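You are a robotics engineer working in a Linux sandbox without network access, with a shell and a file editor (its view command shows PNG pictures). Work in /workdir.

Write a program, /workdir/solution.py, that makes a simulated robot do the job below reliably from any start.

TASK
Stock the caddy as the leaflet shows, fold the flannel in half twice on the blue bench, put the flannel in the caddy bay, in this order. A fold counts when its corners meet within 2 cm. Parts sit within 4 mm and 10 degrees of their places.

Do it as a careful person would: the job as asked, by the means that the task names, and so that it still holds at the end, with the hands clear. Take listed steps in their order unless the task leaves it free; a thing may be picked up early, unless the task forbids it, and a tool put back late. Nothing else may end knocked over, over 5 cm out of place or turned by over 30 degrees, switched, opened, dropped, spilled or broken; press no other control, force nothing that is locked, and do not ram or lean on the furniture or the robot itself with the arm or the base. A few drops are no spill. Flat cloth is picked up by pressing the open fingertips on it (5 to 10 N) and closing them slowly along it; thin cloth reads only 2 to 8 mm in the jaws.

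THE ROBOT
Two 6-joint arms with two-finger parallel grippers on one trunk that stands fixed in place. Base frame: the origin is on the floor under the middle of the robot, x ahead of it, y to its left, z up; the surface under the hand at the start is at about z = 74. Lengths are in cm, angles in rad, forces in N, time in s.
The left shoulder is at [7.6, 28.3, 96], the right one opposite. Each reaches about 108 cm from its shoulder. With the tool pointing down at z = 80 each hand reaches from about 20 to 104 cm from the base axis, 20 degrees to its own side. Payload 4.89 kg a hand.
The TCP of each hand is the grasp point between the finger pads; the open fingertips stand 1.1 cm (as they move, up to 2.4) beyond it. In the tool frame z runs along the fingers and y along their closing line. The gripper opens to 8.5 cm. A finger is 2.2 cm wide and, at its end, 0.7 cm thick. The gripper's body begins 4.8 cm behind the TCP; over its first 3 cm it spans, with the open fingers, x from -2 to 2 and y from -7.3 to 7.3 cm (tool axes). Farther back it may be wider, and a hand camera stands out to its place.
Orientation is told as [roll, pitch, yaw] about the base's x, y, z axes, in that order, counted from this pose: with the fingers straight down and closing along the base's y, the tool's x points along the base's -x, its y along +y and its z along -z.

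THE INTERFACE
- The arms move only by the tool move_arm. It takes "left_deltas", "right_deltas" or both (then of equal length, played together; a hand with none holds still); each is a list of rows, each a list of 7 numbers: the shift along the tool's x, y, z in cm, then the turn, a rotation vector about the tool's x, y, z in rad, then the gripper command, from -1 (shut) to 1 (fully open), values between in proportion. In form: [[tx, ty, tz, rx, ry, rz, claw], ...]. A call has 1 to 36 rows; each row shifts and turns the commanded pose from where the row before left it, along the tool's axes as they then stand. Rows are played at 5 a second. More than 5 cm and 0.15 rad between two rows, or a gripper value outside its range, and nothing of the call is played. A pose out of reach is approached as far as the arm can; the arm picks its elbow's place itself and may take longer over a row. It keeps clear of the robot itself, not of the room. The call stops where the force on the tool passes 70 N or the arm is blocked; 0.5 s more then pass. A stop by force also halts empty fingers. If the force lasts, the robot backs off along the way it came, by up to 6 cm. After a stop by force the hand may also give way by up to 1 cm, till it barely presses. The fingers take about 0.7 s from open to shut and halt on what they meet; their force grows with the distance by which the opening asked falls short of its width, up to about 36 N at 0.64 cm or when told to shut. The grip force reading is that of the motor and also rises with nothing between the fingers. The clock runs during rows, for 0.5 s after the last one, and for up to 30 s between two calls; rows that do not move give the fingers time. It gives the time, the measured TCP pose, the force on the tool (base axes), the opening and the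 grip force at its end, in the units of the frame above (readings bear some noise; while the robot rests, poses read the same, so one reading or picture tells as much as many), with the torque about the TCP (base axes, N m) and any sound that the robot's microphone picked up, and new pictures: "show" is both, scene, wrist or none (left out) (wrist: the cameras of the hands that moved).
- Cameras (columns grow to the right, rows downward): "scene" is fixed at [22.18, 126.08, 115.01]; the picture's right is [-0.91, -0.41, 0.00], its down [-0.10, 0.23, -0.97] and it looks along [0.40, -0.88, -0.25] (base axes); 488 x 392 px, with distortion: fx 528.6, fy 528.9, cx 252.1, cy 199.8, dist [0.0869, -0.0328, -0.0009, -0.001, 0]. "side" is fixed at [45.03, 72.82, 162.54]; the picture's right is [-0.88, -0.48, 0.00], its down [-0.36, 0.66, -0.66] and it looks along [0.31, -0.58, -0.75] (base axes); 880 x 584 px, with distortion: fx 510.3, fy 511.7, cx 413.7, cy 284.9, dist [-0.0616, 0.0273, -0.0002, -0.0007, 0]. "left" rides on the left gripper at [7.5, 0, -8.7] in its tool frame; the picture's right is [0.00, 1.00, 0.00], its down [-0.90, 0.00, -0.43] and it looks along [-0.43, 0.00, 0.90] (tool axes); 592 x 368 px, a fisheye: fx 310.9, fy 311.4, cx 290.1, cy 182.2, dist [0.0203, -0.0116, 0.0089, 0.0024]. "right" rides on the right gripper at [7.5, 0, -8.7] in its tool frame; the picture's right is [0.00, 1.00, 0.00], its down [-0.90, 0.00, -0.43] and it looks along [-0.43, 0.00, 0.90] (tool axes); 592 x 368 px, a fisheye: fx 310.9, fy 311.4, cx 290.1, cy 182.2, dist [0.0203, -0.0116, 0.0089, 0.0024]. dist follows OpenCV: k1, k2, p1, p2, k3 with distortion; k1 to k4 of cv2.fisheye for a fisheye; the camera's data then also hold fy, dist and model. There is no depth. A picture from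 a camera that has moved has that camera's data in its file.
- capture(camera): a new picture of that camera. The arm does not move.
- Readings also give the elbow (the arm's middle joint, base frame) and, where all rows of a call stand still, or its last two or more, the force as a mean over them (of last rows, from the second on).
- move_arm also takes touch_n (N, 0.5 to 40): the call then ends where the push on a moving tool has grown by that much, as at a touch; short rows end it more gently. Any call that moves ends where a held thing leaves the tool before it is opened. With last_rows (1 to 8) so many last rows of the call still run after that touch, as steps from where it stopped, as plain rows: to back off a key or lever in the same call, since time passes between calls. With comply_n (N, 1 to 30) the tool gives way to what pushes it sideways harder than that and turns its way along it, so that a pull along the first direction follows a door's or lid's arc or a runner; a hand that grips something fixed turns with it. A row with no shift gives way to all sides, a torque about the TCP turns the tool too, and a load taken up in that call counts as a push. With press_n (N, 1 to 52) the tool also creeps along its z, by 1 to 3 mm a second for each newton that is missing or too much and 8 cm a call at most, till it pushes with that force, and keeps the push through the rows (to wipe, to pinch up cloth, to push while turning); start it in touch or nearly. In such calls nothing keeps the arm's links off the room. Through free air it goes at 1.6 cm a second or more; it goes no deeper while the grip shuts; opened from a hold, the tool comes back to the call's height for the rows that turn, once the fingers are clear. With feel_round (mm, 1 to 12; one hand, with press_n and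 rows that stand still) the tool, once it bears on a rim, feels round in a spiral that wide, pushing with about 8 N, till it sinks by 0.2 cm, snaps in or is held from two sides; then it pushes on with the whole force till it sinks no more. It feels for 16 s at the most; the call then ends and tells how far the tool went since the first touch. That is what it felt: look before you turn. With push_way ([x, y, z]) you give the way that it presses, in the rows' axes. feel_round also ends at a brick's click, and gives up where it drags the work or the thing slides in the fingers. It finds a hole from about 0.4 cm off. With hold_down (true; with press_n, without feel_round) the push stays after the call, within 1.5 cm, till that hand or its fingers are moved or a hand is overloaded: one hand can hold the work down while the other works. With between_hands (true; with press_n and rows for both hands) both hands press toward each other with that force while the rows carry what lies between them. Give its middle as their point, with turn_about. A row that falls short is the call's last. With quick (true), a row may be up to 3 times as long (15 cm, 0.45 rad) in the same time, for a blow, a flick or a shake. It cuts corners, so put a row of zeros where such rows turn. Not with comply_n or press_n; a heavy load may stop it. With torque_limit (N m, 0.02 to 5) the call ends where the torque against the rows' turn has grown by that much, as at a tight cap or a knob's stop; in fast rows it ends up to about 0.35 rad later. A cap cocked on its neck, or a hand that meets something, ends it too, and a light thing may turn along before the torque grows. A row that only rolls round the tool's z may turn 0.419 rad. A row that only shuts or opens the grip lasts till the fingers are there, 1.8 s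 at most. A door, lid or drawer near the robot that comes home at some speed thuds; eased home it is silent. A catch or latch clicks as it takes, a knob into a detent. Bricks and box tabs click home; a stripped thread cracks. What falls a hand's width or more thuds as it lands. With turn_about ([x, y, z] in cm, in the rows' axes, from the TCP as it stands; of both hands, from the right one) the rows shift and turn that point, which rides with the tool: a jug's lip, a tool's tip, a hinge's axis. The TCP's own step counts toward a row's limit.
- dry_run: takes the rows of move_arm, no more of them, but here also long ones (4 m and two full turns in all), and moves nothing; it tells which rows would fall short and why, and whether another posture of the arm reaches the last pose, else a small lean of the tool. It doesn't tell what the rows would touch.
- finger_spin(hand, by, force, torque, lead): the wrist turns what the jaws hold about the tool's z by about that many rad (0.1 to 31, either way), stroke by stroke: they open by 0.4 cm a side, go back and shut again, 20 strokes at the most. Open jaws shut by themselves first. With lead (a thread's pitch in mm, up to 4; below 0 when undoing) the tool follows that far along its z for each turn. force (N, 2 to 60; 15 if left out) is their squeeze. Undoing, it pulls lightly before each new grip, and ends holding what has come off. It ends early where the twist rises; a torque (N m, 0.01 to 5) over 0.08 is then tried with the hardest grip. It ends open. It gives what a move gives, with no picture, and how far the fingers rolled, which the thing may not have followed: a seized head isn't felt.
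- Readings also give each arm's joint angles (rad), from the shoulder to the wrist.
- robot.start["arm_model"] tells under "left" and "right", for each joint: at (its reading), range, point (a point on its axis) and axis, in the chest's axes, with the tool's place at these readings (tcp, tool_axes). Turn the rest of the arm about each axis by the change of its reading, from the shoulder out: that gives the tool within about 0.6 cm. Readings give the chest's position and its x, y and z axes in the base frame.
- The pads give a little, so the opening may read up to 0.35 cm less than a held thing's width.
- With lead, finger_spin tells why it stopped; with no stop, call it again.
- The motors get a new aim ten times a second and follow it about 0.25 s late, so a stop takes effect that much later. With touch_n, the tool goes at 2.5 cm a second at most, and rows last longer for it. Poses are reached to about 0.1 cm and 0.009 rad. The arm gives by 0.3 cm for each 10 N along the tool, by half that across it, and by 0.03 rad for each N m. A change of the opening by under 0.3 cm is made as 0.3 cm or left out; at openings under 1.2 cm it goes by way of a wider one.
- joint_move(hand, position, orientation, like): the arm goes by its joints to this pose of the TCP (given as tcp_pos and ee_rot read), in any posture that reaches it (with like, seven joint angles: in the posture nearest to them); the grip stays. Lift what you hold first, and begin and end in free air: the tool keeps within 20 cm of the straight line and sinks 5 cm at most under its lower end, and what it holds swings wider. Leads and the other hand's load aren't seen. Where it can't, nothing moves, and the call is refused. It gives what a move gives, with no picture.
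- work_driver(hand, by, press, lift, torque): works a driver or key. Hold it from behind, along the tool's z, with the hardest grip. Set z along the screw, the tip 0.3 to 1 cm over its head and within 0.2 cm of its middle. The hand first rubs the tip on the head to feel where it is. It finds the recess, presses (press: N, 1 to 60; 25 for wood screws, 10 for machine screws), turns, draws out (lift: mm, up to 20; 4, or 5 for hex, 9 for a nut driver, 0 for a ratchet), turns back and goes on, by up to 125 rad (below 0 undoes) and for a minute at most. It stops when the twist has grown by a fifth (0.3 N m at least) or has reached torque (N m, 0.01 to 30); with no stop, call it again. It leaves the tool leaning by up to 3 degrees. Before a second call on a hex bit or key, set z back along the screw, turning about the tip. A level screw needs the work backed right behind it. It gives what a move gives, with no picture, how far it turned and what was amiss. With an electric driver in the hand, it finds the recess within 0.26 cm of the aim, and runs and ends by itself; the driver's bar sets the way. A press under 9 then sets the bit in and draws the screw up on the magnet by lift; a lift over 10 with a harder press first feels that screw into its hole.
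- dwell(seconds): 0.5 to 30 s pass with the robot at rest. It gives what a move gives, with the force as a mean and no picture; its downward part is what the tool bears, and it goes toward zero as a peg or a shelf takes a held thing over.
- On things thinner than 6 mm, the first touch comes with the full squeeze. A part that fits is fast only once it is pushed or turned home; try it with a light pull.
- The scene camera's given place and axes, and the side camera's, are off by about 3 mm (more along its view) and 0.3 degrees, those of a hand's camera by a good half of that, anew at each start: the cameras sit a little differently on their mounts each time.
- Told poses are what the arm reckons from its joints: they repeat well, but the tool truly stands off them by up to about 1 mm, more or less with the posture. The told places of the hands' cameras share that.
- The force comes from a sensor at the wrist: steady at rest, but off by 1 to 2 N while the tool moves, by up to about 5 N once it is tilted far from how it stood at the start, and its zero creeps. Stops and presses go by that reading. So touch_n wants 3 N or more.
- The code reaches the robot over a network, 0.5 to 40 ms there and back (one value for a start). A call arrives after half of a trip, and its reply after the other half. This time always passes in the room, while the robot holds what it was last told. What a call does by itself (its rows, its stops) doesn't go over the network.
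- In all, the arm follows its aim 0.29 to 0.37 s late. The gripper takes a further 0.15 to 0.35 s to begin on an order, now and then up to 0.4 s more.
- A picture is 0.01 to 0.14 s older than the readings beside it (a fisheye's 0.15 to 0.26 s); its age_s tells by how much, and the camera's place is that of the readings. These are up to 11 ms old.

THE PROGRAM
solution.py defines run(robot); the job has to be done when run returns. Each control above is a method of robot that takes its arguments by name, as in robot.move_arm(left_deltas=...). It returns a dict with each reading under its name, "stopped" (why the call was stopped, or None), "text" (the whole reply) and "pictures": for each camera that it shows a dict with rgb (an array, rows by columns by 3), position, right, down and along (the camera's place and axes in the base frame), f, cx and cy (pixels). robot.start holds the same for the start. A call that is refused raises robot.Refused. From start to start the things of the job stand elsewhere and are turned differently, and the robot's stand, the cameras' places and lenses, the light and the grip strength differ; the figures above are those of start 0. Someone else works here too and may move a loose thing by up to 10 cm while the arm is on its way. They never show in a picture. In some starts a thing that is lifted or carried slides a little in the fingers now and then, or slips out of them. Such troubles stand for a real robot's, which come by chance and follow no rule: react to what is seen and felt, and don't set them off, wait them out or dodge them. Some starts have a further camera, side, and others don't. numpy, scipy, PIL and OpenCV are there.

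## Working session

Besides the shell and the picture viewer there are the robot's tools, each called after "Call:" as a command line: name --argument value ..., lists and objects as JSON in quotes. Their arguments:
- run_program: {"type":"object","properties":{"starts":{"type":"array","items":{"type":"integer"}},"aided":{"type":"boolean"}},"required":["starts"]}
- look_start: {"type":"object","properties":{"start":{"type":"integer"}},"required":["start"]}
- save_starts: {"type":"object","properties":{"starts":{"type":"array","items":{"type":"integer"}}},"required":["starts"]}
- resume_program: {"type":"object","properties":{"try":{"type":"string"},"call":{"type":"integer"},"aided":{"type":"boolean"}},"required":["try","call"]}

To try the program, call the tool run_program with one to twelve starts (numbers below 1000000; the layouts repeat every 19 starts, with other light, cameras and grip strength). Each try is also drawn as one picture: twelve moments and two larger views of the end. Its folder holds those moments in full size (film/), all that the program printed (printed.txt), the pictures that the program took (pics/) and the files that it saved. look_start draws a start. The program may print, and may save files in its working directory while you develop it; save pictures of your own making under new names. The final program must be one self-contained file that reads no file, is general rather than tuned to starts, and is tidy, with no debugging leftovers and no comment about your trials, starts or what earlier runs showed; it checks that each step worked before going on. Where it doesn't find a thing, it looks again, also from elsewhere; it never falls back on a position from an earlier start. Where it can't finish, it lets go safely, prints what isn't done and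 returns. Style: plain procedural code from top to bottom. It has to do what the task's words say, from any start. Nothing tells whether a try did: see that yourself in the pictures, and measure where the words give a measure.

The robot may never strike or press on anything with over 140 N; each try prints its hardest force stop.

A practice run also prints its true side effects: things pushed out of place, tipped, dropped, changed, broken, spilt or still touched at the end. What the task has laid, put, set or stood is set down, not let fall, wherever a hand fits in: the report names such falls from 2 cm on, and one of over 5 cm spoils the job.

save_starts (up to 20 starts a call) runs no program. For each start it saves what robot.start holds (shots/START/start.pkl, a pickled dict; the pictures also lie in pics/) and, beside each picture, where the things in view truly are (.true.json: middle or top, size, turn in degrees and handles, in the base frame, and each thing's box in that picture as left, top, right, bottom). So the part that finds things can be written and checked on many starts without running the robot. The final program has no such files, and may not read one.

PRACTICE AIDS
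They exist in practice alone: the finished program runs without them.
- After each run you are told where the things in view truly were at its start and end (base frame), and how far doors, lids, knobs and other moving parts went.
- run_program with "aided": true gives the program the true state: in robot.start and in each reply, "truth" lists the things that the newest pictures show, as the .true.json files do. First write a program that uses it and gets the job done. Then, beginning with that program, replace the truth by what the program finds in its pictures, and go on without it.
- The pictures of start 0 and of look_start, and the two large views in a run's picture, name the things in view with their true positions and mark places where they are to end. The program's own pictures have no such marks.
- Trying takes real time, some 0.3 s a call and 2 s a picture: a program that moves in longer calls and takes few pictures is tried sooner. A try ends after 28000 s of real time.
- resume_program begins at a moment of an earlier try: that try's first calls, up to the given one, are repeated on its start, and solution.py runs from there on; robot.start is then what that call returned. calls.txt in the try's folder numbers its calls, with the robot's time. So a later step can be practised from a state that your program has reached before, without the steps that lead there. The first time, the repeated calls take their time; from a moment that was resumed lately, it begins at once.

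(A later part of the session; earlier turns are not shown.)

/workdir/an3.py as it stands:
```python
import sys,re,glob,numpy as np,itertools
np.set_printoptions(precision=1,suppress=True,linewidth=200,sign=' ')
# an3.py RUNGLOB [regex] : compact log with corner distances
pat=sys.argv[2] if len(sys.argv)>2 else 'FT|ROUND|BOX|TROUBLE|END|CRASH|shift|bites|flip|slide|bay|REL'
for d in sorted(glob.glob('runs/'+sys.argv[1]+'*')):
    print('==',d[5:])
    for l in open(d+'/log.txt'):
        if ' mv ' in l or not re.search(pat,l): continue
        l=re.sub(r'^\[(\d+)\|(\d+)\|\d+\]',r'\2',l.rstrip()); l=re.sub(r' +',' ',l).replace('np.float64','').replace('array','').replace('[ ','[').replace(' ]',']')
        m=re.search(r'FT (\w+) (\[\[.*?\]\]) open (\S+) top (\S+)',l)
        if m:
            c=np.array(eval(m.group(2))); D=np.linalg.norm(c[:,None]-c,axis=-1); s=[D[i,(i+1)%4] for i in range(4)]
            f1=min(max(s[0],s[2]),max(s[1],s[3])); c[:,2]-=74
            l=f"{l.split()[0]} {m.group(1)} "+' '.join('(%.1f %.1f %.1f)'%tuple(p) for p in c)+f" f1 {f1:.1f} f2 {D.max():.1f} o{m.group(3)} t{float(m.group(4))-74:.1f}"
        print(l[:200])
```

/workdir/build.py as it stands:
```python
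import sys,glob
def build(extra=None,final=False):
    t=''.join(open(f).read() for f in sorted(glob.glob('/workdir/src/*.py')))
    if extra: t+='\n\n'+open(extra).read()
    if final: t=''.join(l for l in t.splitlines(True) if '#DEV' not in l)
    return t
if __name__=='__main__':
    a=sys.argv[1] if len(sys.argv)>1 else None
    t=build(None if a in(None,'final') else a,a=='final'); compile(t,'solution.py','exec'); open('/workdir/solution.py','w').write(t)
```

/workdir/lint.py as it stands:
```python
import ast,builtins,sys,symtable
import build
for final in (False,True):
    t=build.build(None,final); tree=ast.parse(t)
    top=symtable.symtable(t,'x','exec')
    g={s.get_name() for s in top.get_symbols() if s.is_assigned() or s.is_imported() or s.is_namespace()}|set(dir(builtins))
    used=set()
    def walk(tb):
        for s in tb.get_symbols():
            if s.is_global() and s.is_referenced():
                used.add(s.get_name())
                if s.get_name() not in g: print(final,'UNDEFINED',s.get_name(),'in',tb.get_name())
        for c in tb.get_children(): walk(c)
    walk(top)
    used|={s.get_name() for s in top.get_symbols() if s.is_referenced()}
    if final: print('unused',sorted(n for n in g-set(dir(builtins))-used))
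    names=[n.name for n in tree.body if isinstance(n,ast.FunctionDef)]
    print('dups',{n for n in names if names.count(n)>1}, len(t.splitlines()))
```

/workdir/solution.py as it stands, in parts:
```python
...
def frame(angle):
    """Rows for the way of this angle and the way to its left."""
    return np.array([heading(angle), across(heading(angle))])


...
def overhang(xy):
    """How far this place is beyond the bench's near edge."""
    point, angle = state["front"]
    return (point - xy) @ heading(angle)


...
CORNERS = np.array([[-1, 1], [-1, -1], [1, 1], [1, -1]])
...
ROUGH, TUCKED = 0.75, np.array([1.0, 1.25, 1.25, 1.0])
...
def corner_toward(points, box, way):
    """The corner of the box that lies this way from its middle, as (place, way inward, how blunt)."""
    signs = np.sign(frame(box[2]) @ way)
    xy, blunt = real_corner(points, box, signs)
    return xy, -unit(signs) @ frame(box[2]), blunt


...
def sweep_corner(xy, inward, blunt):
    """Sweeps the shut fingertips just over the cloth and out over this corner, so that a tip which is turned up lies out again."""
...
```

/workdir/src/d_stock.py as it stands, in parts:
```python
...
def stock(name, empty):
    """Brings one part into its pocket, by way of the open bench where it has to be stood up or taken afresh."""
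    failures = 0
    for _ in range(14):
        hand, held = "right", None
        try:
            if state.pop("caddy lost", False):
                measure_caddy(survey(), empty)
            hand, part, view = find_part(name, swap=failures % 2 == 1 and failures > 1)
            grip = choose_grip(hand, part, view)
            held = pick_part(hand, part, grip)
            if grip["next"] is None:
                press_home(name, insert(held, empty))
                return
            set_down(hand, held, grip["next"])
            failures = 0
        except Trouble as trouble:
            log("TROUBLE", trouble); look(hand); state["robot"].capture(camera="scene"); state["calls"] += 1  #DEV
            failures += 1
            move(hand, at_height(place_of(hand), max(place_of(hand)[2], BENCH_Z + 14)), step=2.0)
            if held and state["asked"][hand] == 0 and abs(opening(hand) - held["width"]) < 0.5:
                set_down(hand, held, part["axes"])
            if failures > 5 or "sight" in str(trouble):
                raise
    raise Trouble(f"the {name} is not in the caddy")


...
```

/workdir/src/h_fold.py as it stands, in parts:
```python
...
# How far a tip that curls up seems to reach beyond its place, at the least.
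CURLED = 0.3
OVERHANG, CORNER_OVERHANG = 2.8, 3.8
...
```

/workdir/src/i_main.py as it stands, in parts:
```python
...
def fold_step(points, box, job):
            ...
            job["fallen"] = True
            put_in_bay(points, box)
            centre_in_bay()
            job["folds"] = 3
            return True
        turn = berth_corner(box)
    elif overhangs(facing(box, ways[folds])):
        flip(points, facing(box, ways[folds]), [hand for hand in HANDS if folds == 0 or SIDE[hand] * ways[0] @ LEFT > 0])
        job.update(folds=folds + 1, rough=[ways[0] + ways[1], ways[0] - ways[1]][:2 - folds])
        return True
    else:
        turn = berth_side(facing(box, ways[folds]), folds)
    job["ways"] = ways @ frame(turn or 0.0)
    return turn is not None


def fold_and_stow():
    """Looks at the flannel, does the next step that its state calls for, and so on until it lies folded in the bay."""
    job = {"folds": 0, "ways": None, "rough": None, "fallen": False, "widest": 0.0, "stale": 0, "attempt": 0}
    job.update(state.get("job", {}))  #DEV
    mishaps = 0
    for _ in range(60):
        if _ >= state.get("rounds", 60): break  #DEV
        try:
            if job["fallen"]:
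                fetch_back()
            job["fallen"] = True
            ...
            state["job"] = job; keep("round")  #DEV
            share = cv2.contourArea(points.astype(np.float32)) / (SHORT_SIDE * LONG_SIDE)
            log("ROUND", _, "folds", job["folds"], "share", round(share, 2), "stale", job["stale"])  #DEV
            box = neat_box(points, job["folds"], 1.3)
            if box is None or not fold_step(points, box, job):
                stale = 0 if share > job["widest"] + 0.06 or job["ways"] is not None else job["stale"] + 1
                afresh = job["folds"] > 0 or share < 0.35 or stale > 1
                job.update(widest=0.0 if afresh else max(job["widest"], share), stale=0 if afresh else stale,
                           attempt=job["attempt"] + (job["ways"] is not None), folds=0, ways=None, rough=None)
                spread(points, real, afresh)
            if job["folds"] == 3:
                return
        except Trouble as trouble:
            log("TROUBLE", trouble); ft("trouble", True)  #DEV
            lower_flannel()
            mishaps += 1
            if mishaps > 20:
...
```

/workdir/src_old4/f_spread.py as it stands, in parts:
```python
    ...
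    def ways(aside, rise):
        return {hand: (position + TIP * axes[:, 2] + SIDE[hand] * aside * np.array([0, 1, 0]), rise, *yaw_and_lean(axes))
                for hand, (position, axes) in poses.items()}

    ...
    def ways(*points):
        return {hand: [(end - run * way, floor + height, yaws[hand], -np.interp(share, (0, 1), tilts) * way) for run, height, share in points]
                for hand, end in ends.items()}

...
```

```bash
cd /workdir && cat src/g_spread.py; python3 an3.py 054 "PLAN|CURLS|TROUBLE" | cut -c1-150 | head -90
```

```text
# ---------------------------------------------------------------- spreading the flannel

HEM = 3.4


def plan_pair(pair):
    """The cheapest way for both hands to take these two spots and then stand side by side, as (cost, spots, poses)."""
    options = [(math.inf, None, None)]
    for first, second in (pair, pair[::-1]):
        turn = wrap(bearing(first[0] - second[0]) - math.pi / 2)
        if abs(turn) < 1.8:
            spots = {"left": first, "right": second}
            cost, poses = plan_pinch(spots, {hand: turn - SIDE[hand] * math.pi / 2 for hand in HANDS}, (0.0, -0.35, 0.35))
            options.append((cost + 0.3 * abs(turn), spots, poses))
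    return min(options, key=lambda option: option[0])


def hold_of_both(about, one_edge):
    """The middle between the hands, the angle away from the robot that is square to them plus `about`, and the hold for that angle.

    Hands that hold `one_edge` each turn their bit of it square to the line between them.
    """
    gap = (tip_of("left") - tip_of("right"))[:2]
    middle, angle = tip_of("right")[:2] + gap / 2, bearing(-across(gap)) + about
    return middle, angle, {hand: (aside, yaw - one_edge * wrap(state["inward", hand] - angle, math.pi))
                           for hand, (aside, yaw) in hold_of(HANDS, middle, angle).items()}


def lay_out(about, one_edge, shape, tilt):
    """Lays the flannel that both hands hold so that it trails away from the robot, or turned by `about`. Gives the way that it trails."""
    middle, angle, hold = hold_of_both(about, one_edge)
    options = [(-2.5 * abs(slant), hold, angle, state["front"][1] + about + slant) for slant in (0.0, -0.25, 0.25, -0.5, 0.5)]
    return lay_down(middle, options, shape, 5.0, tilt)


def lay_over_edge(offset):
    """Hangs the flannel in front of the bench and draws it up over the near edge, so that no corner tucks under. Gives the way that it trails."""
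    middle, angle, hold = hold_of_both(math.pi, True)
    new_angle, run = state["front"][1] + math.pi, LONG_SIDE - HEM + 2.0
    way, place = heading(new_angle), berth(np.array([0.0, 0.0, 0.0, LONG_SIDE, LONG_SIDE]), 0.0, -2.0)[:2]
    end = place + (HEM - LONG_SIDE / 2) * way + offset * across(way)
    log("place", end, "over edge")  #DEV
    hang(hold, middle, angle, end + (run + 6.0) * way, new_angle, LONG_SIDE + 2.0)
    state["flannel"] = place
    stages = ((run + 6.0, LONG_SIDE - 9.0, 0.0), (run / 2, 0.45 * run, 0.15), (3.0, 2.2, 0.5), (0.0, 1.2, 0.5))
    swing(hold, [(end + run * way, height, new_angle, tilt) for run, height, tilt in stages], step=2.0)
    return way


def is_near_edge(left, right, inward):
    """Whether cloth that lies this way from the hands' places is beyond them once they stand side by side."""
    return across(left - right) @ inward < 0


def lay_sheet(offset=0.0):
    """Lays out the flannel that hangs by one edge, with its middle `offset` toward the left hand, and lets go.

    The sheet is turned over, so that the creases of the pinches stand up and the fingers can stroke them out as they leave.
    """
    near = is_near_edge(tip_of("left")[:2], tip_of("right")[:2], heading(state["inward", "left"]))
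    if near:
        way = lay_over_edge(offset)
    else:
        way = lay_out(0.0, True, ((-4.0, LONG_SIDE - 2.0), (LONG_SIDE / 2,) * 2, offset), 0.5)
    state["held"] = [tip_of(hand)[:2] for hand in HANDS]
    log("TURNED near", near); rel("laid", HANDS)  #DEV
    travel({hand: [(None, None, 1.4), (None, None, 3.0)] for hand in HANDS}, rest=2)
    ends = tip_poses({hand: (tip_of(hand)[:2] - 6.0 * way, 0.3, yaw_of(hand), -0.15 * way) for hand in HANDS})
    travel({hand: [(position + at_height(run * way, rise + np.abs(axes[2, :2]) @ (1.1, 2.2)), axes)
                   for run, rise in ((6.0, 0.4), (4.5, 0.1), (0.0, 0.1))] for hand, (position, axes) in ends.items()}, step=0.6)
    rel("swept", HANDS)  #DEV
    withdraw(*HANDS)


def draw_out(hand):
    """Drags the flannel that one hand holds down toward that hand's side. Gives the way that it trails."""
    start, angle = tip_of(hand)[:2], state["inward", hand]
    hold = hold_of([hand], start, angle)
    twist = hold[hand][1]
    options = [(slant, hold, angle, wrap(math.pi + SIDE[hand] * slant + twist) - twist) for slant in (1.6, 1.3, 1.0, 0.7)]
    return lay_down(start, options, ((0.0, 24.0, 38.5), (3.0, 9.0, 5.0), 0.0), 4.0, 0.2)


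def plan_single(hands, points, real, aims):
    """The best pinch on the outline near one of the (aim, merit) and clear of all corners, as (spots, poses)."""
    inward, tips = inward_ways(points), [corner["tip"] for corner in find_corners(points, real)] + [np.zeros(2)]
    usable = ndimage.minimum_filter1d(real, 21, mode="wrap") & (np.linalg.norm(points[:, None] - tips, axis=-1).min(1) > INSET)
    worth = np.max([merit - 0.5 * np.linalg.norm(points - aim, axis=1) for aim, merit in aims], 0)
    options = [(-math.inf, None, None)]
    for index in sorted(np.nonzero(usable)[0][::10], key=lambda index: -worth[index]):
        for hand in hands if worth[index] > max(option[0] for option in options) else ():
            spots = {hand: (points[index], inward[index])}
            cost, poses = plan_pinch(spots, {hand: 0.0}, (0.0, -0.3, 0.3, -0.6, 0.6))
            options.append((worth[index] - cost - 0.02 * abs(points[index][1] - 30 * SIDE[hand]), spots, poses))
    return max(options, key=lambda option: option[0])[1:]


def beside_corners(points, real, near=None):
    """(aim, merit) on the edges that leave the outline's corners, the farther from the tip the better."""
    return [(corner["apex"] + np.clip(length - 2.0, INSET, 8.0) * arm, corner["score"] + 0.15 * min(length, 10.0))
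            for corner in find_corners(points, real) if near is None or np.linalg.norm(corner["tip"] - near) < 4.0
            for arm, length in zip(corner["arms"], corner["lengths"])]


def open_out(points, real):
    """Draws the flannel out long, takes its far end with the other hand and lays it down with one fold, so that edges show."""
    spots, poses = plan_single(HANDS, points, real, beside_corners(points, real) + [(points[points[:, 0].argmin()], -2.0)])
    for least in (33.0, 30.0, 25.0):
        if spots is None:
            raise Trouble("no edge of the flannel is in reach")
        hand, = spots
        park(OTHER[hand])
        take(spots, poses)
        way, held = draw_out(hand), tip_of(hand)[:2]
        travel({OTHER[hand]: [(*watching_pose(OTHER[hand], held + 30.0 * way, 32.0), OPEN)]}, step=4.8, rest=2)
        points, real = flannel_outline([look(OTHER[hand])])
        farthest = points[((points - held) @ way).argmax()]
        spots, poses = plan_single([OTHER[hand]], points, real, beside_corners(points, real, farthest) + [(farthest, -2.0)])
        log("KITE", round(np.linalg.norm(farthest - held), 1), farthest, spots); ft("kite")  #DEV
        if spots and np.linalg.norm(farthest - held) > least and gap_between(
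                arm_balls(hand, *state["pose"][hand]), arm_balls(OTHER[hand], *poses[OTHER[hand]])) > 3.0:
            take(spots, poses)
            lay_out(math.pi, False, ((-2.0, 4.0, 26.0), (21.0, 20.0, 6.0), 0.0), 0.05)
            state["held"] = [tip_of(hand)[:2] for hand in HANDS]
            release(*HANDS)
            return
        release(hand)


def was_held(edge):
    """Whether this is the line by which the flannel was last laid out."""
    if "held" not in state:
        return False
    first, second = state["held"]
    return all(abs((xy - first) @ across(unit(second - first))) < 4.0 for xy, _ in edge["spots"])


def choose_edge(points, real):
    """The edge that is most worth taking with both hands, with its spots and poses, or None."""
    options = []
    for edge in sorted(find_edges(points, real), key=lambda edge: -edge["span"])[:8]:
        if edge["span"] > 10.0 and not was_held(edge):
            cost, spots, poses = plan_pair(edge["spots"])
            log("edge", [spot[0] for spot in edge["spots"]], round(edge["span"], 1), edge["whole"], round(edge["score"], 1), round(cost, 1))  #DEV
            if poses:
                merit = min(edge["span"], 21.0) + 8.0 * edge["whole"] + 3.0 * edge["score"]
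                merit += 5.0 * is_near_edge(spots["left"][0], *spots["right"])
                options.append((merit - 2.0 * cost, edge, spots, poses))
    return max(options, key=lambda option: option[0])[1:] if options else None


def spread(points, real, afresh):
    """One step toward a flat sheet: lays the flannel out by the best edge that shows, else or `afresh` by two far ends."""
    choice = None if afresh else choose_edge(points, real)
    log("SPREAD", choice and (round(choice[0]["span"], 1), choice[0]["whole"], np.round(choice[0]["insets"], 1)))  #DEV
    if choice is None:
        open_out(points, real)
        return
    edge, spots, poses = choice
    take(spots, poses)
    beyond = 0.0 if edge["whole"] else (SHORT_SIDE + LONG_SIDE) / 4 - INSET - edge["span"] / 2
    lay_sheet(beyond if spots["right"] is edge["spots"][0] else -beyond)


def let_go_safely():
    """Lowers whatever the hands still hold onto a bare part of the bench, and opens them."""
    holding = [hand for hand in HANDS if holds(hand)]
    if holding:
        park(*set(HANDS) - set(holding))
        shift = at_height(free_spot() - np.mean([tip_of(hand)[:2] for hand in holding], 0), 0.0)
        raised = {hand: at_height(place_of(hand), max(place_of(hand)[2], BENCH_Z + 14)) for hand in holding}
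        travel({hand: [(raised[hand],), (raised[hand] + shift,)] for hand in holding}, step=2.5)
        travel({hand: [(at_height(place_of(hand), BENCH_Z + TIP + 0.5),)] for hand in holding}, step=0.5, touch_n=4.0)
        travel({hand: [(None, None, min(opening(hand) + 2.5, OPEN))] for hand in holding}, rest=3)
        withdraw(*holding)


def lower_flannel():
    """After a mishap: lays down what the hands still hold, and takes them up."""
    holding = [hand for hand in HANDS if holds(hand)]
    empty = [hand for hand in HANDS if hand not in holding]
    if empty:
        travel({hand: [(None, None, max(state["asked"][hand], 3.0))] for hand in empty}, rest=2)
        travel({hand: [(place_of(hand) - 4.0 * axes_of(hand)[:, 2] + 4.0 * UP,)] for hand in empty}, step=2.0)
        park(*empty)
    try:
        if len(holding) == 2:
            lay_sheet()
        elif holding:
            draw_out(*holding)
            release(*holding)
    except Trouble:
        let_go_safely()
== 054_start117
80 TROUBLE the brush is not where it was
319 CURLS [2.12 -0.12]
319 PLAN -1.5 [0.15 0.21 0.25 0.37] [1. -0.06 -0.06 -1.] 2.12 0.0
319 PLAN 5.12 [0.37 0.25 0.21 0.15] [1. -0.06 0.06 1.] -0.12 0.3
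== 054_start118
28 TROUBLE the jar slipped out of the fingers
139 TROUBLE the eraser is not where it was
370 CURLS [2.28 1.9]
370 PLAN -1.27 [-0.25 0.33 0.39 0.62] [1. 0.08 0.08 -1.] 2.28 0.0
370 PLAN -1.2 [0.62 0.39 0.33 -0.25] [1. 0.08 -0.08 1.] 1.9 0.0
== 054_start119
338 CURLS [-1.09 0.59]
338 PLAN 17.19 [0.2 0.45 0.42 2.27] [1. -0.1 -0.1 -1.] -1.09 1.27
338 PLAN 19.21 [2.27 0.42 0.45 0.2] [1. -0.1 0.1 1.] 0.59 1.27
372 CURLS [-0.8 0.22]
372 PLAN 7.41 [0.47 1.42 0.32 0.72] [1. -0.03 -0.03 -1.] -0.8 0.3
372 PLAN 6.85 [0.72 0.32 1.42 0.47] [1. -0.03 0.03 1.] 0.22 0.3
407 CURLS [1.79 -0.29]
407 PLAN -0.83 [0.55 1.06 0.22 0.2] [1. -0.02 -0.02 -1.] 1.79 0.0
407 PLAN 6.07 [0.2 0.22 1.06 0.55] [1. -0.02 0.02 1.] -0.29 0.3
598 CURLS [3.35 2.]
598 PLAN -1.43 [0.49 -0.28 0.35 -0.08] [0.99 -0.15 -0.15 -0.99] 3.35 0.0
598 PLAN -1.44 [-0.08 0.35 -0.28 0.49] [0.99 -0.15 0.15 0.99] 2.0 0.0
== 054_start120
134 TROUBLE the white dauber slipped out of the fingers
218 TROUBLE the red dauber slipped out of the fingers
339 TROUBLE the flannel slipped out of the fingers
405 CURLS [1.22 1.64]
405 PLAN 6.27 [1.14 0.19 0.31 0.35] [1. 0.07 0.07 -1.] 1.22 0.14
405 PLAN 5.37 [0.35 0.31 0.19 1.14] [1. 0.07 -0.07 1.] 1.64 0.14
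439 CURLS [2.06 0.64]
439 PLAN -0.5 [0.15 0.74 0.36 0.88] [1. 0.02 0.02 -1.] 2.06 0.0
439 PLAN 0.69 [0.88 0.36 0.74 0.15] [1. 0.02 -0.02 1.] 0.64 0.0
== 054_start121
22 TROUBLE the jar is not where it was
41 TROUBLE the jar slipped out of the fingers
344 CURLS [0.03 0.65]
344 PLAN 4.98 [0.27 0.38 0.31 0.41] [0.99 0.14 0.14 -0.99] 0.03 0.3
344 PLAN -0.63 [0.41 0.31 0.38 0.27] [0.99 0.14 -0.14 0.99] 0.65 0.0
466 TROUBLE the flannel slipped out of the fingers
538 CURLS [-0.03 0.61]
538 PLAN 5.75 [0.6 0.7 0.25 0.69] [1. 0.04 0.04 -1.] -0.03 0.3
538 PLAN 0.2 [0.69 0.25 0.7 0.6] [1. 0.04 -0.04 1.] 0.61 0.0
== 054_start122
360 CURLS [0.19 1.04]
360 PLAN 4.81 [0.25 0.32 0.18 0.24] [1. 0.01 0.01 -1.] 0.19 0.3
360 PLAN -1.04 [0.24 0.18 0.32 0.25] [1. 0.01 -0.01 1.] 1.04 0.0
== 054_start123
22 TROUBLE the jar is not where it was
307 CURLS [1.37 2.52]
307 PLAN -1.37 [0.11 0.36 0.18 0.17] [1. -0.02 -0.02 -1.] 1.37 0.0
307 PLAN -1.5 [0.17 0.18 0.36 0.11] [1. -0.02 0.02 1.] 2.52 0.0
427 CURLS [0.91 2.07]
427 PLAN -0.58 [0.56 -0.1 0.59 0.5] [1. -0.02 -0.02 -1.] 0.91 0.0
427 PLAN -1.22 [0.5 0.59 -0.1 0.56] [1. -0.02 0.02 1.] 2.07 0.0
== 054_start124
48 TROUBLE the jar slipped out of the fingers
66 TROUBLE the jar slipped out of the fingers
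110 TROUBLE the brush slipped out of the fingers
128 TROUBLE the brush slipped out of the fingers
145 TROUBLE the brush slipped out of the fingers
163 TROUBLE the brush slipped out of the fingers
183 TROUBLE the brush slipped out of the fingers
545 CURLS [2.4 -0.47]
545 PLAN -1.02 [0.7 0.08 0.28 0.05] [0.99 -0.11 -0.11 -0.99] 2.4 0.0
545 PLAN 5.83 [0.05 0.28 0.08 0.7] [0.99 -0.11 0.11 0.99] -0.47 0.3
```

```bash
cd /workdir && python3 an3.py 054 "FT (overview|END|inbay)|ROUND|IRON|BOX 1" | cut -c1-130 | grep -v "ROUND" | awk '/==/{print;next} {print}' | grep -E "==|BOX 1|f2|IRON" | head -120; cat an4.py
```

```text
== 054_start117
256 overview (104.7 25.1 1.9) (98.3 17.6 0.1) (93.8 11.4 4.2) (89.0 27.5 0.1) f1 16.0 f2 17.7 o0.26 t6.6
296 overview (91.6 -15.3 2.4) (66.9 -9.5 1.7) (80.9 20.7 0.1) (72.3 7.0 0.1) f1 25.4 f2 37.6 o0.57 t2.4
315 overview (63.2 -15.4 0.1) (92.7 -16.6 0.1) (94.4 16.4 1.1) (65.4 17.8 0.1) f1 29.5 f2 44.6 o0.99 t1.2
330 overview (58.0 -16.3 -1.4) (86.8 -16.1 0.1) (86.7 17.3 1.1) (58.7 16.7 -1.5) f1 28.8 f2 44.3 o0.98 t1.2
356 overview (86.8 -16.3 0.5) (86.7 -16.1 0.1) (86.7 17.4 0.7) (86.0 16.4 2.0) f1 1.8 f2 33.7 o0.51 t2.0
356 BOX 1 [79.66 0.48 -0. 14.84 33.71] ragged 0.13 [0.13 0.24 0.26 0.32] False
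359 IRON right [87.11 -16.39] 0.3 0.2
367 IRON left [87.14 17.31] 0.3 0.21
375 overview (87.2 -15.0 0.4) (87.1 -14.9 0.1) (88.4 18.7 0.4) (87.8 18.1 1.7) f1 1.6 f2 33.7 o0.52 t1.7
375 BOX 1 [80.65 2.13 -0.04 14.9 33.88] ragged 0.12 [0.14 0.17 0.43 0.22] False
386 overview (97.4 9.1 0.5) (97.3 9.0 0.1) (63.7 9.2 0.4) (64.2 8.5 1.8) f1 1.6 f2 33.7 o0.51 t1.8
386 BOX 1 [80.56 1.81 -0. 33.99 14.62] ragged 0.10 [0.33 0.14 0.2 0.24] False
397 overview (91.0 9.2 0.5) (90.9 9.1 0.1) (58.0 9.3 -1.4) (57.5 8.7 0.6) f1 2.1 f2 33.5 o0.53 t0.8
397 BOX 1 [74.5 1.92 0. 33.36 14.66] ragged 0.18 [0.16 -0.03 0.25 0.19] True
423 overview (90.7 9.3 0.3) (90.6 9.2 0.1) (90.4 9.1 1.2) (90.7 9.1 0.4) f1 0.9 f2 1.1 o0.26 t1.5
426 IRON left [90.88 9.35] 0.3 0.46
434 overview (90.9 9.5 0.2) (90.7 9.4 0.1) (90.7 9.6 0.8) (90.9 9.4 0.4) f1 0.5 f2 0.7 o0.27 t1.6
445 overview (62.5 2.5 0.2) (62.7 2.5 0.1) (62.5 2.2 0.8) (62.6 2.6 0.4) f1 0.6 f2 0.8 o0.27 t1.5
456 overview (56.6 2.3 -1.2) (57.4 2.2 -1.8) (56.3 2.0 -0.1) (56.7 2.3 -1.0) f1 1.0 f2 2.0 o0.27 t1.5
479 inbay (78.2 -30.3 1.6) (79.3 -31.1 0.6) (77.9 -30.8 1.9) (78.1 -30.4 1.8) f1 1.7 f2 1.9 o0.27 t2.1
501 END (78.2 -30.3 1.6) (79.3 -31.1 0.6) (77.9 -30.8 1.9) (78.1 -30.4 1.8) f1 1.7 f2 1.9 o0.27 t2.1
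== 054_start118
283 overview (85.8 33.2 0.2) (84.4 22.4 0.1) (79.9 13.1 3.9) (73.2 30.7 0.1) f1 12.8 f2 21.3 o0.31 t5.8
327 overview (71.1 -7.1 0.1) (64.5 4.3 1.7) (72.6 21.9 0.1) (67.1 15.5 0.6) f1 13.3 f2 29.0 o0.43 t2.9
346 overview (81.2 -11.3 0.1) (86.4 15.6 0.1) (53.4 20.0 0.1) (49.0 -2.8 0.1) f1 27.4 f2 41.9 o0.87 t2.6
366 overview (55.8 14.7 0.7) (83.7 15.9 1.7) (87.5 -15.9 0.5) (58.2 -18.4 0.1) f1 29.4 f2 44.1 o0.97 t1.7
381 overview (47.5 16.0 -0.4) (75.7 15.4 1.7) (76.8 -17.1 0.5) (47.7 -17.2 -1.0) f1 29.1 f2 44.2 o0.99 t1.7
407 overview (76.1 16.1 0.4) (76.5 15.7 0.5) (76.9 -17.1 0.2) (76.3 -17.2 0.6) f1 0.7 f2 33.3 o0.52 t1.6
407 BOX 1 [69.33 -0.54 0.01 14.52 33.15] ragged 0.19 [0.31 0.26 0.59 0.16] False
410 IRON right [76.66 -17.11] 0.2 0.21
418 IRON left [76.68 16.09] 0.6 0.23
426 overview (76.2 16.1 0.3) (76.6 15.7 0.3) (77.1 -17.2 0.1) (76.6 -17.5 0.4) f1 0.7 f2 33.6 o0.52 t1.6
426 BOX 1 [69.37 -0.71 0.01 14.45 33.4] ragged 0.16 [0.19 0.29 0.5 0.16] False
437 overview (53.2 6.4 0.4) (53.7 6.9 0.3) (86.5 6.7 0.1) (86.7 6.2 0.5) f1 0.7 f2 33.5 o0.5 t1.7
437 BOX 1 [69.97 -0.64 -0.01 33.84 13.96] ragged 0.19 [0.43 0.45 0.31 0.22] False
448 overview (47.9 6.4 -1.3) (48.1 6.9 -1.0) (80.6 6.9 0.1) (80.8 6.4 0.5) f1 0.7 f2 32.9 o0.49 t1.2
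448 BOX 1 [64.02 -0.5 -0. 33.65 14.08] ragged 0.23 [0.63 0.01 0.35 0.09] True
474 overview (80.4 6.1 0.7) (79.4 6.6 0.7) (80.3 6.9 0.1) (80.3 6.3 0.5) f1 1.1 f2 1.1 o0.26 t2.1
477 IRON left [80.42 6.61] 0.4 0.44
485 overview (82.5 8.6 0.6) (82.0 9.8 0.1) (81.2 7.8 0.1) (81.3 7.4 0.2) f1 1.4 f2 2.5 o0.28 t2.1
496 overview (52.7 2.0 0.6) (52.2 0.9 0.1) (54.1 1.6 0.1) (54.4 1.9 0.2) f1 1.3 f2 2.4 o0.28 t2.0
507 overview (46.5 1.8 0.2) (46.2 0.8 -0.3) (48.0 1.6 -0.1) (48.3 1.9 0.1) f1 1.2 f2 2.4 o0.29 t2.0
530 inbay (68.8 -24.3 0.9) (68.3 -24.9 0.7) (69.7 -25.0 0.6) (70.3 -25.1 0.7) f1 0.8 f2 2.0 o0.27 t2.3
553 END (68.8 -24.3 0.9) (68.3 -24.9 0.7) (69.7 -25.0 0.6) (70.3 -25.1 0.7) f1 0.8 f2 2.0 o0.27 t2.3
== 054_start119
239 overview (90.0 32.5 4.1) (88.4 26.2 0.1) (89.1 18.3 2.2) (75.2 30.9 0.1) f1 15.4 f2 18.9 o0.26 t5.9
282 overview (78.8 -12.3 2.2) (77.8 -12.4 0.9) (61.6 16.1 0.5) (83.6 18.7 1.3) f1 22.2 f2 33.2 o0.51 t2.9
304 overview (46.8 -12.9 -1.5) (59.5 -17.5 0.1) (79.6 6.4 0.1) (54.4 18.6 0.1) f1 28.0 f2 38.1 o0.69 t2.4
323 overview (80.5 -17.3 0.8) (51.9 -14.2 1.4) (54.6 17.7 1.3) (81.4 14.4 1.6) f1 28.8 f2 43.5 o0.97 t2.8
326 IRON left [82.15 15.66] 1.1 0.14
334 overview (82.7 -15.1 0.8) (54.2 -11.9 1.5) (57.3 20.7 1.2) (84.2 16.5 1.2) f1 28.7 f2 43.9 o0.99 t1.5
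357 overview (84.1 -13.6 0.1) (85.2 13.5 0.2) (52.0 16.6 0.1) (52.2 -11.4 0.1) f1 28.0 f2 44.1 o0.96 t1.4
360 IRON right [50.79 -12.75] 1.9 0.18
368 overview (84.1 -13.6 0.1) (85.2 13.5 0.2) (52.0 16.6 0.1) (52.4 -11.2 0.1) f1 27.8 f2 44.1 o0.96 t1.3
392 overview (55.6 16.8 1.0) (84.4 16.5 1.4) (84.2 -16.7 0.5) (56.3 -15.6 1.6) f1 28.8 f2 44.1 o0.99 t1.6
395 IRON right [54.82 -16.61] 1.4 0.18
403 overview (55.6 16.8 1.0) (84.4 16.5 1.4) (84.2 -16.7 0.5) (55.9 -15.9 1.7) f1 28.8 f2 44.1 o0.99 t1.7
418 overview (47.1 16.6 -0.7) (75.9 16.9 1.4) (76.4 -16.3 0.4) (47.5 -15.5 0.0) f1 28.9 f2 44.1 o0.94 t1.4
444 overview (76.5 16.6 1.0) (76.3 16.7 0.9) (75.9 -16.8 0.5) (75.2 -15.1 0.4) f1 1.8 f2 33.5 o0.49 t2.1
444 BOX 1 [69.16 -0.16 -0.01 14.41 33.48] ragged 0.27 [0.22 0.15 0.11 0.65] False
447 IRON right [76.27 -16.93] 0.6 0.29
455 IRON left [76.47 16.48] 0.1 0.15
463 overview (82.4 10.7 0.1) (77.1 13.8 0.9) (79.1 -19.2 0.5) (79.5 -18.4 0.3) f1 6.2 f2 33.1 o0.52 t2.4
463 BOX 1 [72.93 -3.31 -0.05 15.19 33.01] ragged 0.97 [0.51 0.39 1.95 1.09] False
474 overview (55.5 6.0 0.1) (52.6 0.6 0.7) (85.9 3.7 0.5) (85.1 4.2 0.3) f1 6.2 f2 33.4 o0.52 t2.3
474 BOX 1 [69.93 -3. -0.01 33.47 15.04] ragged 0.97 [1.68 0.47 0.8 0.01] False
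485 overview (49.2 5.9 0.0) (47.7 0.4 -2.7) (79.8 3.7 0.5) (79.0 4.1 0.3) f1 6.3 f2 32.4 o0.52 t2.3
485 BOX 1 [63.85 -3.32 -0.06 33.12 15.69] ragged 1.46 [0.75 -0.76 0.89 0.67] True
511 overview (77.5 2.8 2.3) (69.7 -10.0 2.3) (79.5 3.5 0.3) (79.0 3.9 0.1) f1 15.0 f2 16.9 o0.29 t2.7
564 overview (70.2 13.4 1.4) (66.7 21.1 0.1) (49.9 -6.2 0.1) (77.0 -14.6 0.1) f1 28.4 f2 37.2 o0.77 t2.2
583 overview (52.3 -9.3 1.2) (56.6 19.0 1.2) (88.9 14.5 1.8) (84.1 -11.7 2.0) f1 28.6 f2 43.7 o0.96 t2.2
586 IRON right [84.94 -13.59] 1.2 0.22
594 overview (52.3 -9.3 1.3) (56.6 19.0 1.2) (88.9 14.5 1.8) (84.7 -12.5 1.9) f1 28.6 f2 43.7 o0.97 t2.2
609 overview (47.4 -11.9 -1.2) (47.7 15.3 1.7) (80.1 16.9 1.8) (80.0 -10.9 1.9) f1 27.8 f2 43.7 o0.97 t2.1
635 overview (80.4 -11.8 0.9) (80.5 17.0 1.0) (80.3 17.3 0.9) (80.5 -11.6 0.8) f1 0.4 f2 29.1 o0.51 t1.5
635 BOX 1 [72.08 2.66 -0. 16.7 29.27] ragged 0.22 [0.1 0.29 0.08 -0.02] False
638 IRON left [80.56 17.08] 0.1 0.21
646 IRON right [80.59 -11.97] -0.0 0.32
654 overview (80.4 -11.9 0.5) (80.6 17.4 0.4) (80.6 17.4 0.2) (80.5 -11.7 0.5) f1 0.2 f2 29.3 o0.51 t1.1
654 BOX 1 [72.17 2.69 -0. 16.85 29.4] ragged 0.14 [0.15 0.23 0.32 0.06] False
665 overview (54.4 -6.2 0.5) (83.5 -5.6 0.5) (83.5 -5.6 0.3) (54.8 -6.4 0.5) f1 0.4 f2 29.1 o0.52 t1.3
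665 BOX 1 [68.8 2.4 0.01 29.51 16.44] ragged 0.21 [0.2 0.04 0.23 0.03] False
676 overview (47.8 -5.7 -1.7) (76.2 -5.8 0.5) (76.3 -5.9 0.3) (48.0 -5.9 -1.6) f1 0.3 f2 28.6 o0.51 t1.1
676 BOX 1 [61.74 2.47 -0.01 29.33 16.42] ragged 0.17 [0.52 0.13 0.23 0.07] True
702 overview (75.0 -5.8 1.6) (75.4 -5.9 0.3) (75.3 -5.9 0.1) (74.2 -5.7 1.4) f1 0.8 f2 1.7 o0.26 t2.0
705 IRON right [75.27 -5.86] 0.0 0.5
713 overview (75.3 -6.0 1.0) (75.5 -6.0 0.3) (75.4 -6.0 0.1) (74.5 -6.4 0.9) f1 0.9 f2 1.3 o0.26 t1.9
724 overview (52.3 2.7 1.3) (52.1 2.5 0.3) (52.1 2.5 0.1) (52.4 3.5 1.1) f1 0.8 f2 1.4 o0.27 t1.9
735 overview (46.3 2.9 1.1) (46.4 2.8 -0.8) (46.4 2.8 -1.0) (46.5 3.7 0.9) f1 0.8 f2 2.1 o0.27 t1.9
758 inbay (68.5 -25.1 1.8) (68.1 -25.1 0.7) (68.2 -25.0 0.6) (69.3 -24.9 1.6) f1 0.8 f2 1.5 o0.27 t2.2
781 END (68.5 -25.1 1.8) (68.1 -25.1 0.7) (68.2 -25.0 0.6) (69.3 -24.9 1.6) f1 0.8 f2 1.5 o0.27 t2.2
== 054_start120
283 overview (98.3 15.6 1.4) (91.2 10.2 0.1) (84.6 0.2 0.1) (81.8 19.6 0.1) f1 17.0 f2 20.7 o0.26 t6.3
309 overview (78.9 -21.9 0.1) (65.5 1.3 1.7) (80.5 21.0 0.1) (67.8 -4.0 0.1) f1 24.8 f2 42.9 o0.53 t1.7
331 overview (59.0 -14.0 0.1) (88.2 -10.2 0.1) (91.0 14.5 0.1) (68.4 14.7 0.1) f1 29.4 f2 42.9 o0.73 t1.9
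352 overview (74.2 3.2 1.6) (71.4 -20.9 0.6) (69.8 -0.9 0.1) (77.8 18.3 0.1) f1 20.1 f2 39.7 o0.5 t4.2
371 overview (78.9 2.8 0.2) (59.7 -12.3 1.8) (62.1 18.4 0.1) (90.2 15.2 1.7) f1 28.3 f2 41.1 o0.81 t3.3
390 overview (61.7 -18.6 0.1) (91.0 -16.1 0.1) (89.0 16.1 1.1) (59.9 15.0 0.1) f1 29.4 f2 44.2 o0.99 t1.2
393 IRON right [91.58 -16.58] 0.8 0.15
401 overview (65.5 -21.8 0.1) (93.9 -17.7 0.1) (92.4 13.4 1.0) (63.3 11.6 0.1) f1 29.2 f2 44.3 o0.99 t1.7
424 overview (92.9 -16.1 0.6) (64.2 -15.8 1.8) (62.9 16.7 0.1) (90.7 17.0 1.7) f1 28.7 f2 44.5 o0.98 t1.8
427 IRON right [63.8 -16.44] 0.8 0.12
435 overview (92.9 -16.1 0.6) (64.1 -16.1 1.7) (62.9 16.7 0.1) (90.7 17.0 1.7) f1 28.8 f2 44.5 o0.98 t1.7
450 overview (81.5 -16.1 0.7) (52.3 -15.2 0.1) (53.5 17.2 -1.8) (80.1 16.9 1.7) f1 29.2 f2 43.6 o0.95 t1.7
476 overview (81.2 -15.6 0.2) (81.1 -14.5 0.7) (78.9 17.5 1.8) (78.9 17.7 1.6) f1 1.2 f2 33.4 o0.51 t1.8
476 BOX 1 [73.52 1.09 0.04 14.41 33.23] ragged 0.15 [0.17 0.21 0.68 0.17] False
479 IRON right [81.19 -15.22] 0.2 0.21
487 IRON left [80.09 18.01] 0.7 0.31
495 overview (84.6 -17.7 0.1) (84.3 -17.2 0.3) (80.0 15.1 1.6) (80.1 15.2 1.7) f1 0.6 f2 33.2 o0.51 t1.7
495 BOX 1 [75.54 -1.75 0.11 14.34 33.57] ragged 0.23 [0.15 0.15 0.51 0.34] False
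506 overview (92.2 5.7 0.1) (91.6 5.4 0.3) (59.1 4.9 1.7) (59.0 5.0 1.7) f1 0.7 f2 33.2 o0.51 t1.7
506 BOX 1 [75.37 -1.48 0. 33.46 14.35] ragged 0.19 [0.51 0.29 0.41 -0.3] False
517 overview (85.7 5.7 0.1) (85.1 5.4 0.3) (52.6 4.6 1.6) (52.5 4.7 1.6) f1 0.7 f2 33.2 o0.49 t1.6
517 BOX 1 [69.06 -1.48 0. 33.25 14.4] ragged 0.21 [0.15 0.22 0.29 -0.14] True
543 overview (85.4 5.7 0.1) (85.2 5.4 0.3) (84.9 5.9 0.1) (84.4 6.2 0.1) f1 0.6 f2 1.1 o0.26 t1.9
546 IRON left [85.16 6.43] 0.6 0.48
554 overview (85.4 5.7 0.1) (85.2 5.5 0.3) (85.8 7.6 0.1) (85.6 8.1 0.1) f1 0.5 f2 2.6 o0.28 t1.8
565 overview (59.4 0.5 0.1) (59.7 0.5 0.3) (57.7 -0.3 0.1) (57.5 -0.7 0.1) f1 0.4 f2 2.5 o0.29 t1.9
576 overview (53.6 0.0 0.0) (53.9 0.0 0.2) (52.3 -0.7 -0.8) (52.3 -1.1 -1.0) f1 0.4 f2 2.3 o0.28 t1.9
import sys,re,glob,numpy as np
np.set_printoptions(precision=1,suppress=True,linewidth=220,sign=' ',floatmode='fixed')
def parse(d):
    ev=[]
    for l in open(d+'/log.txt'):
        m=re.search(r'\|(\d+)\|\d+\] FT (\w+) (\[\[.*?\]\]) open (\S+)',l)
        if m: c=np.array(eval(m.group(3))); c[:,2]-=74; ev.append((m.group(2),int(m.group(1)),c,float(m.group(4))))
        m=re.search(r'\|(\d+)\|\d+\] ROUND \d+ folds (\d)',l)
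        if m: ev.append(('round',int(m.group(1)),int(m.group(2)),0))
    return ev
def dmax(c): return np.linalg.norm(c[:,None]-c,axis=-1).max()
rows=[]
for d in sorted(glob.glob('runs/05[4-9]_*')+glob.glob('runs/06*')):
    ev=parse(d)
    ov=[(ev[i+1][2],e[1],e[2]) for i,e in enumerate(ev[:-1]) if e[0]=='overview' and ev[i+1][0]=='round']
    # first neat chain 0->1->2
    idx=[i for i in range(1,len(ov)) if ov[i][0]==2 and ov[i-1][0]==1]
    if not idx: continue
    i2=idx[0]; i1=max(i for i in range(1,i2) if ov[i][0]==1 and ov[i-1][0]==0)
    flat=ov[i1-2][2]; pre1=ov[i1-1][2]; a=ov[i1][2]; b=ov[i1+1][2]; pre2=ov[i2-1][2]; c=ov[i2][2]; e=ov[i2+1][2]; f=ov[i2+2][2] if i2+2<len(ov) else e
    top1=np.argsort(pre1[:,0])[:2]; top2=np.argsort(pre2[:,0])[:2]
    L=[None]*4
    for k in range(4):
        L[{(0,0):0,(1,0):1,(1,1):2,(0,1):3}[(int(k in top1),int(k in top2))]]=k
    if None in L: print(d,'?'); continue
    s1=np.sign(flat[L[0],1]-flat[L[3],1])  # way2 is s1*y on flat sheet
    def f1(x):  # top minus bottom in (way1, outward along the side)
        return np.r_[(x[L[1]]-x[L[0]])[:2]*[1,s1],(x[L[2]]-x[L[3]])[:2]*[1,-s1]]
    mid=ov[i2][2]; 
    # way1 after turn: sign of y
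    box=[l for l in open(d+'/log.txt') if re.search(r'\|%d\|\d+\] BOX 2'%ov[i2][1],l)]
    by=float(re.findall(r'-?\d+\.\d*',box[0].split('BOX 2')[1])[1]); s2=np.sign(c[:,1].mean()-by)
    def f2(x):
        y=x[L]; return np.c_[(y[:,:2]-y[:,:2].mean(0))[:,::-1]*[s2,1],y[:,2]]
    print(d[5:].ljust(13),'flat z',flat[L,2],'| f1',f1(a),'sw',f1(b),'z',b[L,2])
    print('      w1',f2(c)[:,0],'w2',f2(c)[:,1],'z',f2(c)[:,2],'%.1f'%dmax(c),'| sw w1',f2(e)[:,0],'w2',f2(e)[:,1],'z',f2(e)[:,2],'%.1f %.1f'%(dmax(e),dmax(f)))
    rows.append(np.r_[f1(b),f2(e).T.ravel(),f2(c).T.ravel()])
R=np.array(rows); np.set_printoptions(precision=2)
print('median f1',np.median(R[:,:4],0),'sd',R[:,:4].std(0))
print('sw  w1',np.median(R[:,4:8],0),R[:,4:8].std(0),'w2',np.median(R[:,8:12],0),R[:,8:12].std(0),'z',np.median(R[:,12:16],0))
print('raw w1',np.median(R[:,16:20],0),R[:,16:20].std(0),'w2',np.median(R[:,20:24],0),R[:,20:24].std(0),'z',np.median(R[:,24:28],0))
```

```bash
cd /workdir && python3 - <<'E'
import re
def sub(f,a,b):
    t=open(f).read(); assert t.count(a)==1,(f,a,t.count(a)); open(f,'w').write(t.replace(a,b))
sub('src/i_main.py','job.update(folds=folds + 1, rough=[ways[0] + ways[1], ways[0] - ways[1]][:2 - folds])','job["folds"] += 1')
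sub('src/h_fold.py','CURLED = 0.3','CURLED = 0.8')
sub('src/d_stock.py','for _ in range(14):\n        hand, held','for _ in range(24):\n        hand, held')
sub('src/d_stock.py','failures > 5 or','failures > 10 or')
E
sed -n 8,25p src/i_main.py
```

```text
def fold_step(points, box, job):
    """Does the next step with a flannel that lies flat or neatly folded. Tells whether there was one."""
    if job["rough"] is None:
        corners = [(way, *corner_toward(points, box, way)) for way in CORNERS @ frame(box[2])]
        if any(blunt > 3.0 for *_, blunt in corners):
            return False
        job["rough"] = [way for way, xy, _, blunt in corners if blunt > ROUGH and overhang(xy) < 0.0]
    if job["rough"]:
        for way in job["rough"]:
            sweep_corner(*corner_toward(points, box, way))
        job["rough"] = []
        return True
    if job["ways"] is None:
        job["ways"], excess = plan_folds(points, box)
        if excess > 0.2 * job["attempt"]:
            return False
    ways, folds = np.array([heading(facing(box, way)[2]) for way in job["ways"]]), job["folds"]
```

```bash
cd /workdir && python3 - <<'E'
def sub(f,a,b):
    t=open(f).read(); assert t.count(a)==1,(f,a,t.count(a)); open(f,'w').write(t.replace(a,b))
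f='src/i_main.py'
sub(f,'''    if job["rough"] is None:
        corners = [(way, *corner_toward(points, box, way)) for way in CORNERS @ frame(box[2])]
        if any(blunt > 3.0 for *_, blunt in corners):
            return False
        job["rough"] = [way for way, xy, _, blunt in corners if blunt > ROUGH and overhang(xy) < 0.0]
    if job["rough"]:
        for way in job["rough"]:
            sweep_corner(*corner_toward(points, box, way))
        job["rough"] = []
        return True
''','''    if not job["swept"]:
        corners = [corner_toward(points, box, way) for way in CORNERS @ frame(box[2])]
        if any(blunt > 3.0 for *_, blunt in corners):
            return False
        job["swept"] = True
        rough = [(xy, inward, blunt) for xy, inward, blunt in corners if blunt > ROUGH and overhang(xy) < 0.0]
        for corner in rough:
            sweep_corner(*corner)
        if rough:
            return True
''')
sub(f,'"ways": None, "rough": None,','"ways": None, "swept": False,')
sub(f,'ways=None, rough=None)','ways=None, swept=False)')
E
cp -r src src_old15; python3 build.py final; python3 lint.py; wc solution.py; grep -n "log(\|ft(\|rel(\|pickle\|time\.\|open(\|DEV" solution.py; cat src/b_caddy.py src/c_parts.py | grep -n "#\|\"\"\""
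```

```text
dups set() 2289
unused ['run']
dups set() 2201
  2201  14414 111531 solution.py
309:    logs = np.log(colour)
1360:def edge_shift(hand, xy, inward):
1376:    poses = {hand: (position + at_height(edge_shift(hand, *spots[hand]) * spots[hand][1], 0.0), axes) for hand, (position, axes) in poses.items()}
1772:def corner_shift(points, real, seen, seen_real, corner):
2009:    if max(np.linalg.norm(corner_shift(points, True, *sight)) for sight in before) > 1.3:
2017:        shifts = np.array([corner_shift(outline - draw * inward, real, *flannel_outline([look(hand)]), corner - draw * inward)
1:# ---------------------------------------------------------------- finding the caddy
3:# The caddy's own frame: x from the pockets toward the bay, origin in its middle.
13:    """Base-frame places of points on the deck; caddy is (x, y, yaw, deck height)."""
20:    """Convex point sets that cover the caddy and what stands in its pockets."""
26:    """Points on the pockets' rims, with the direction from the pocket onto the deck."""
44:    """Where the picture steps from dark pocket to light deck, within `span` of each rim point."""
59:    """Fits the caddy to its pockets' rims, and with `calibrate` the right camera's mount and the deck height too.
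62:    """
87:    """Rough pose of the caddy from its outline and its pockets, or None."""
109:# ---------------------------------------------------------------- finding the parts
122:# Ranges of log red/green, log blue/green and log brightness, relative to the bench.
136:# Convex pieces about the middle of the upright part, the telling colour first, and the ways that it can rest.
150:    """The pixels of this colour, and the overexposed ones that adjoin them."""
162:    """From the part's middle down to its lowest point."""
167:    """Images of what is not bench, of the part's telling colour, and of where each of the two can be trusted."""
188:    """Tunes the values behind pose_of(values) = (middle, axes) to the picture. Gives them and the match, up to 1."""
236:    """The middle pixels of the part-sized patches of this colour within the map `allowed`."""
247:    """The best match of the part resting on the bench within the map `allowed`, or None."""
```

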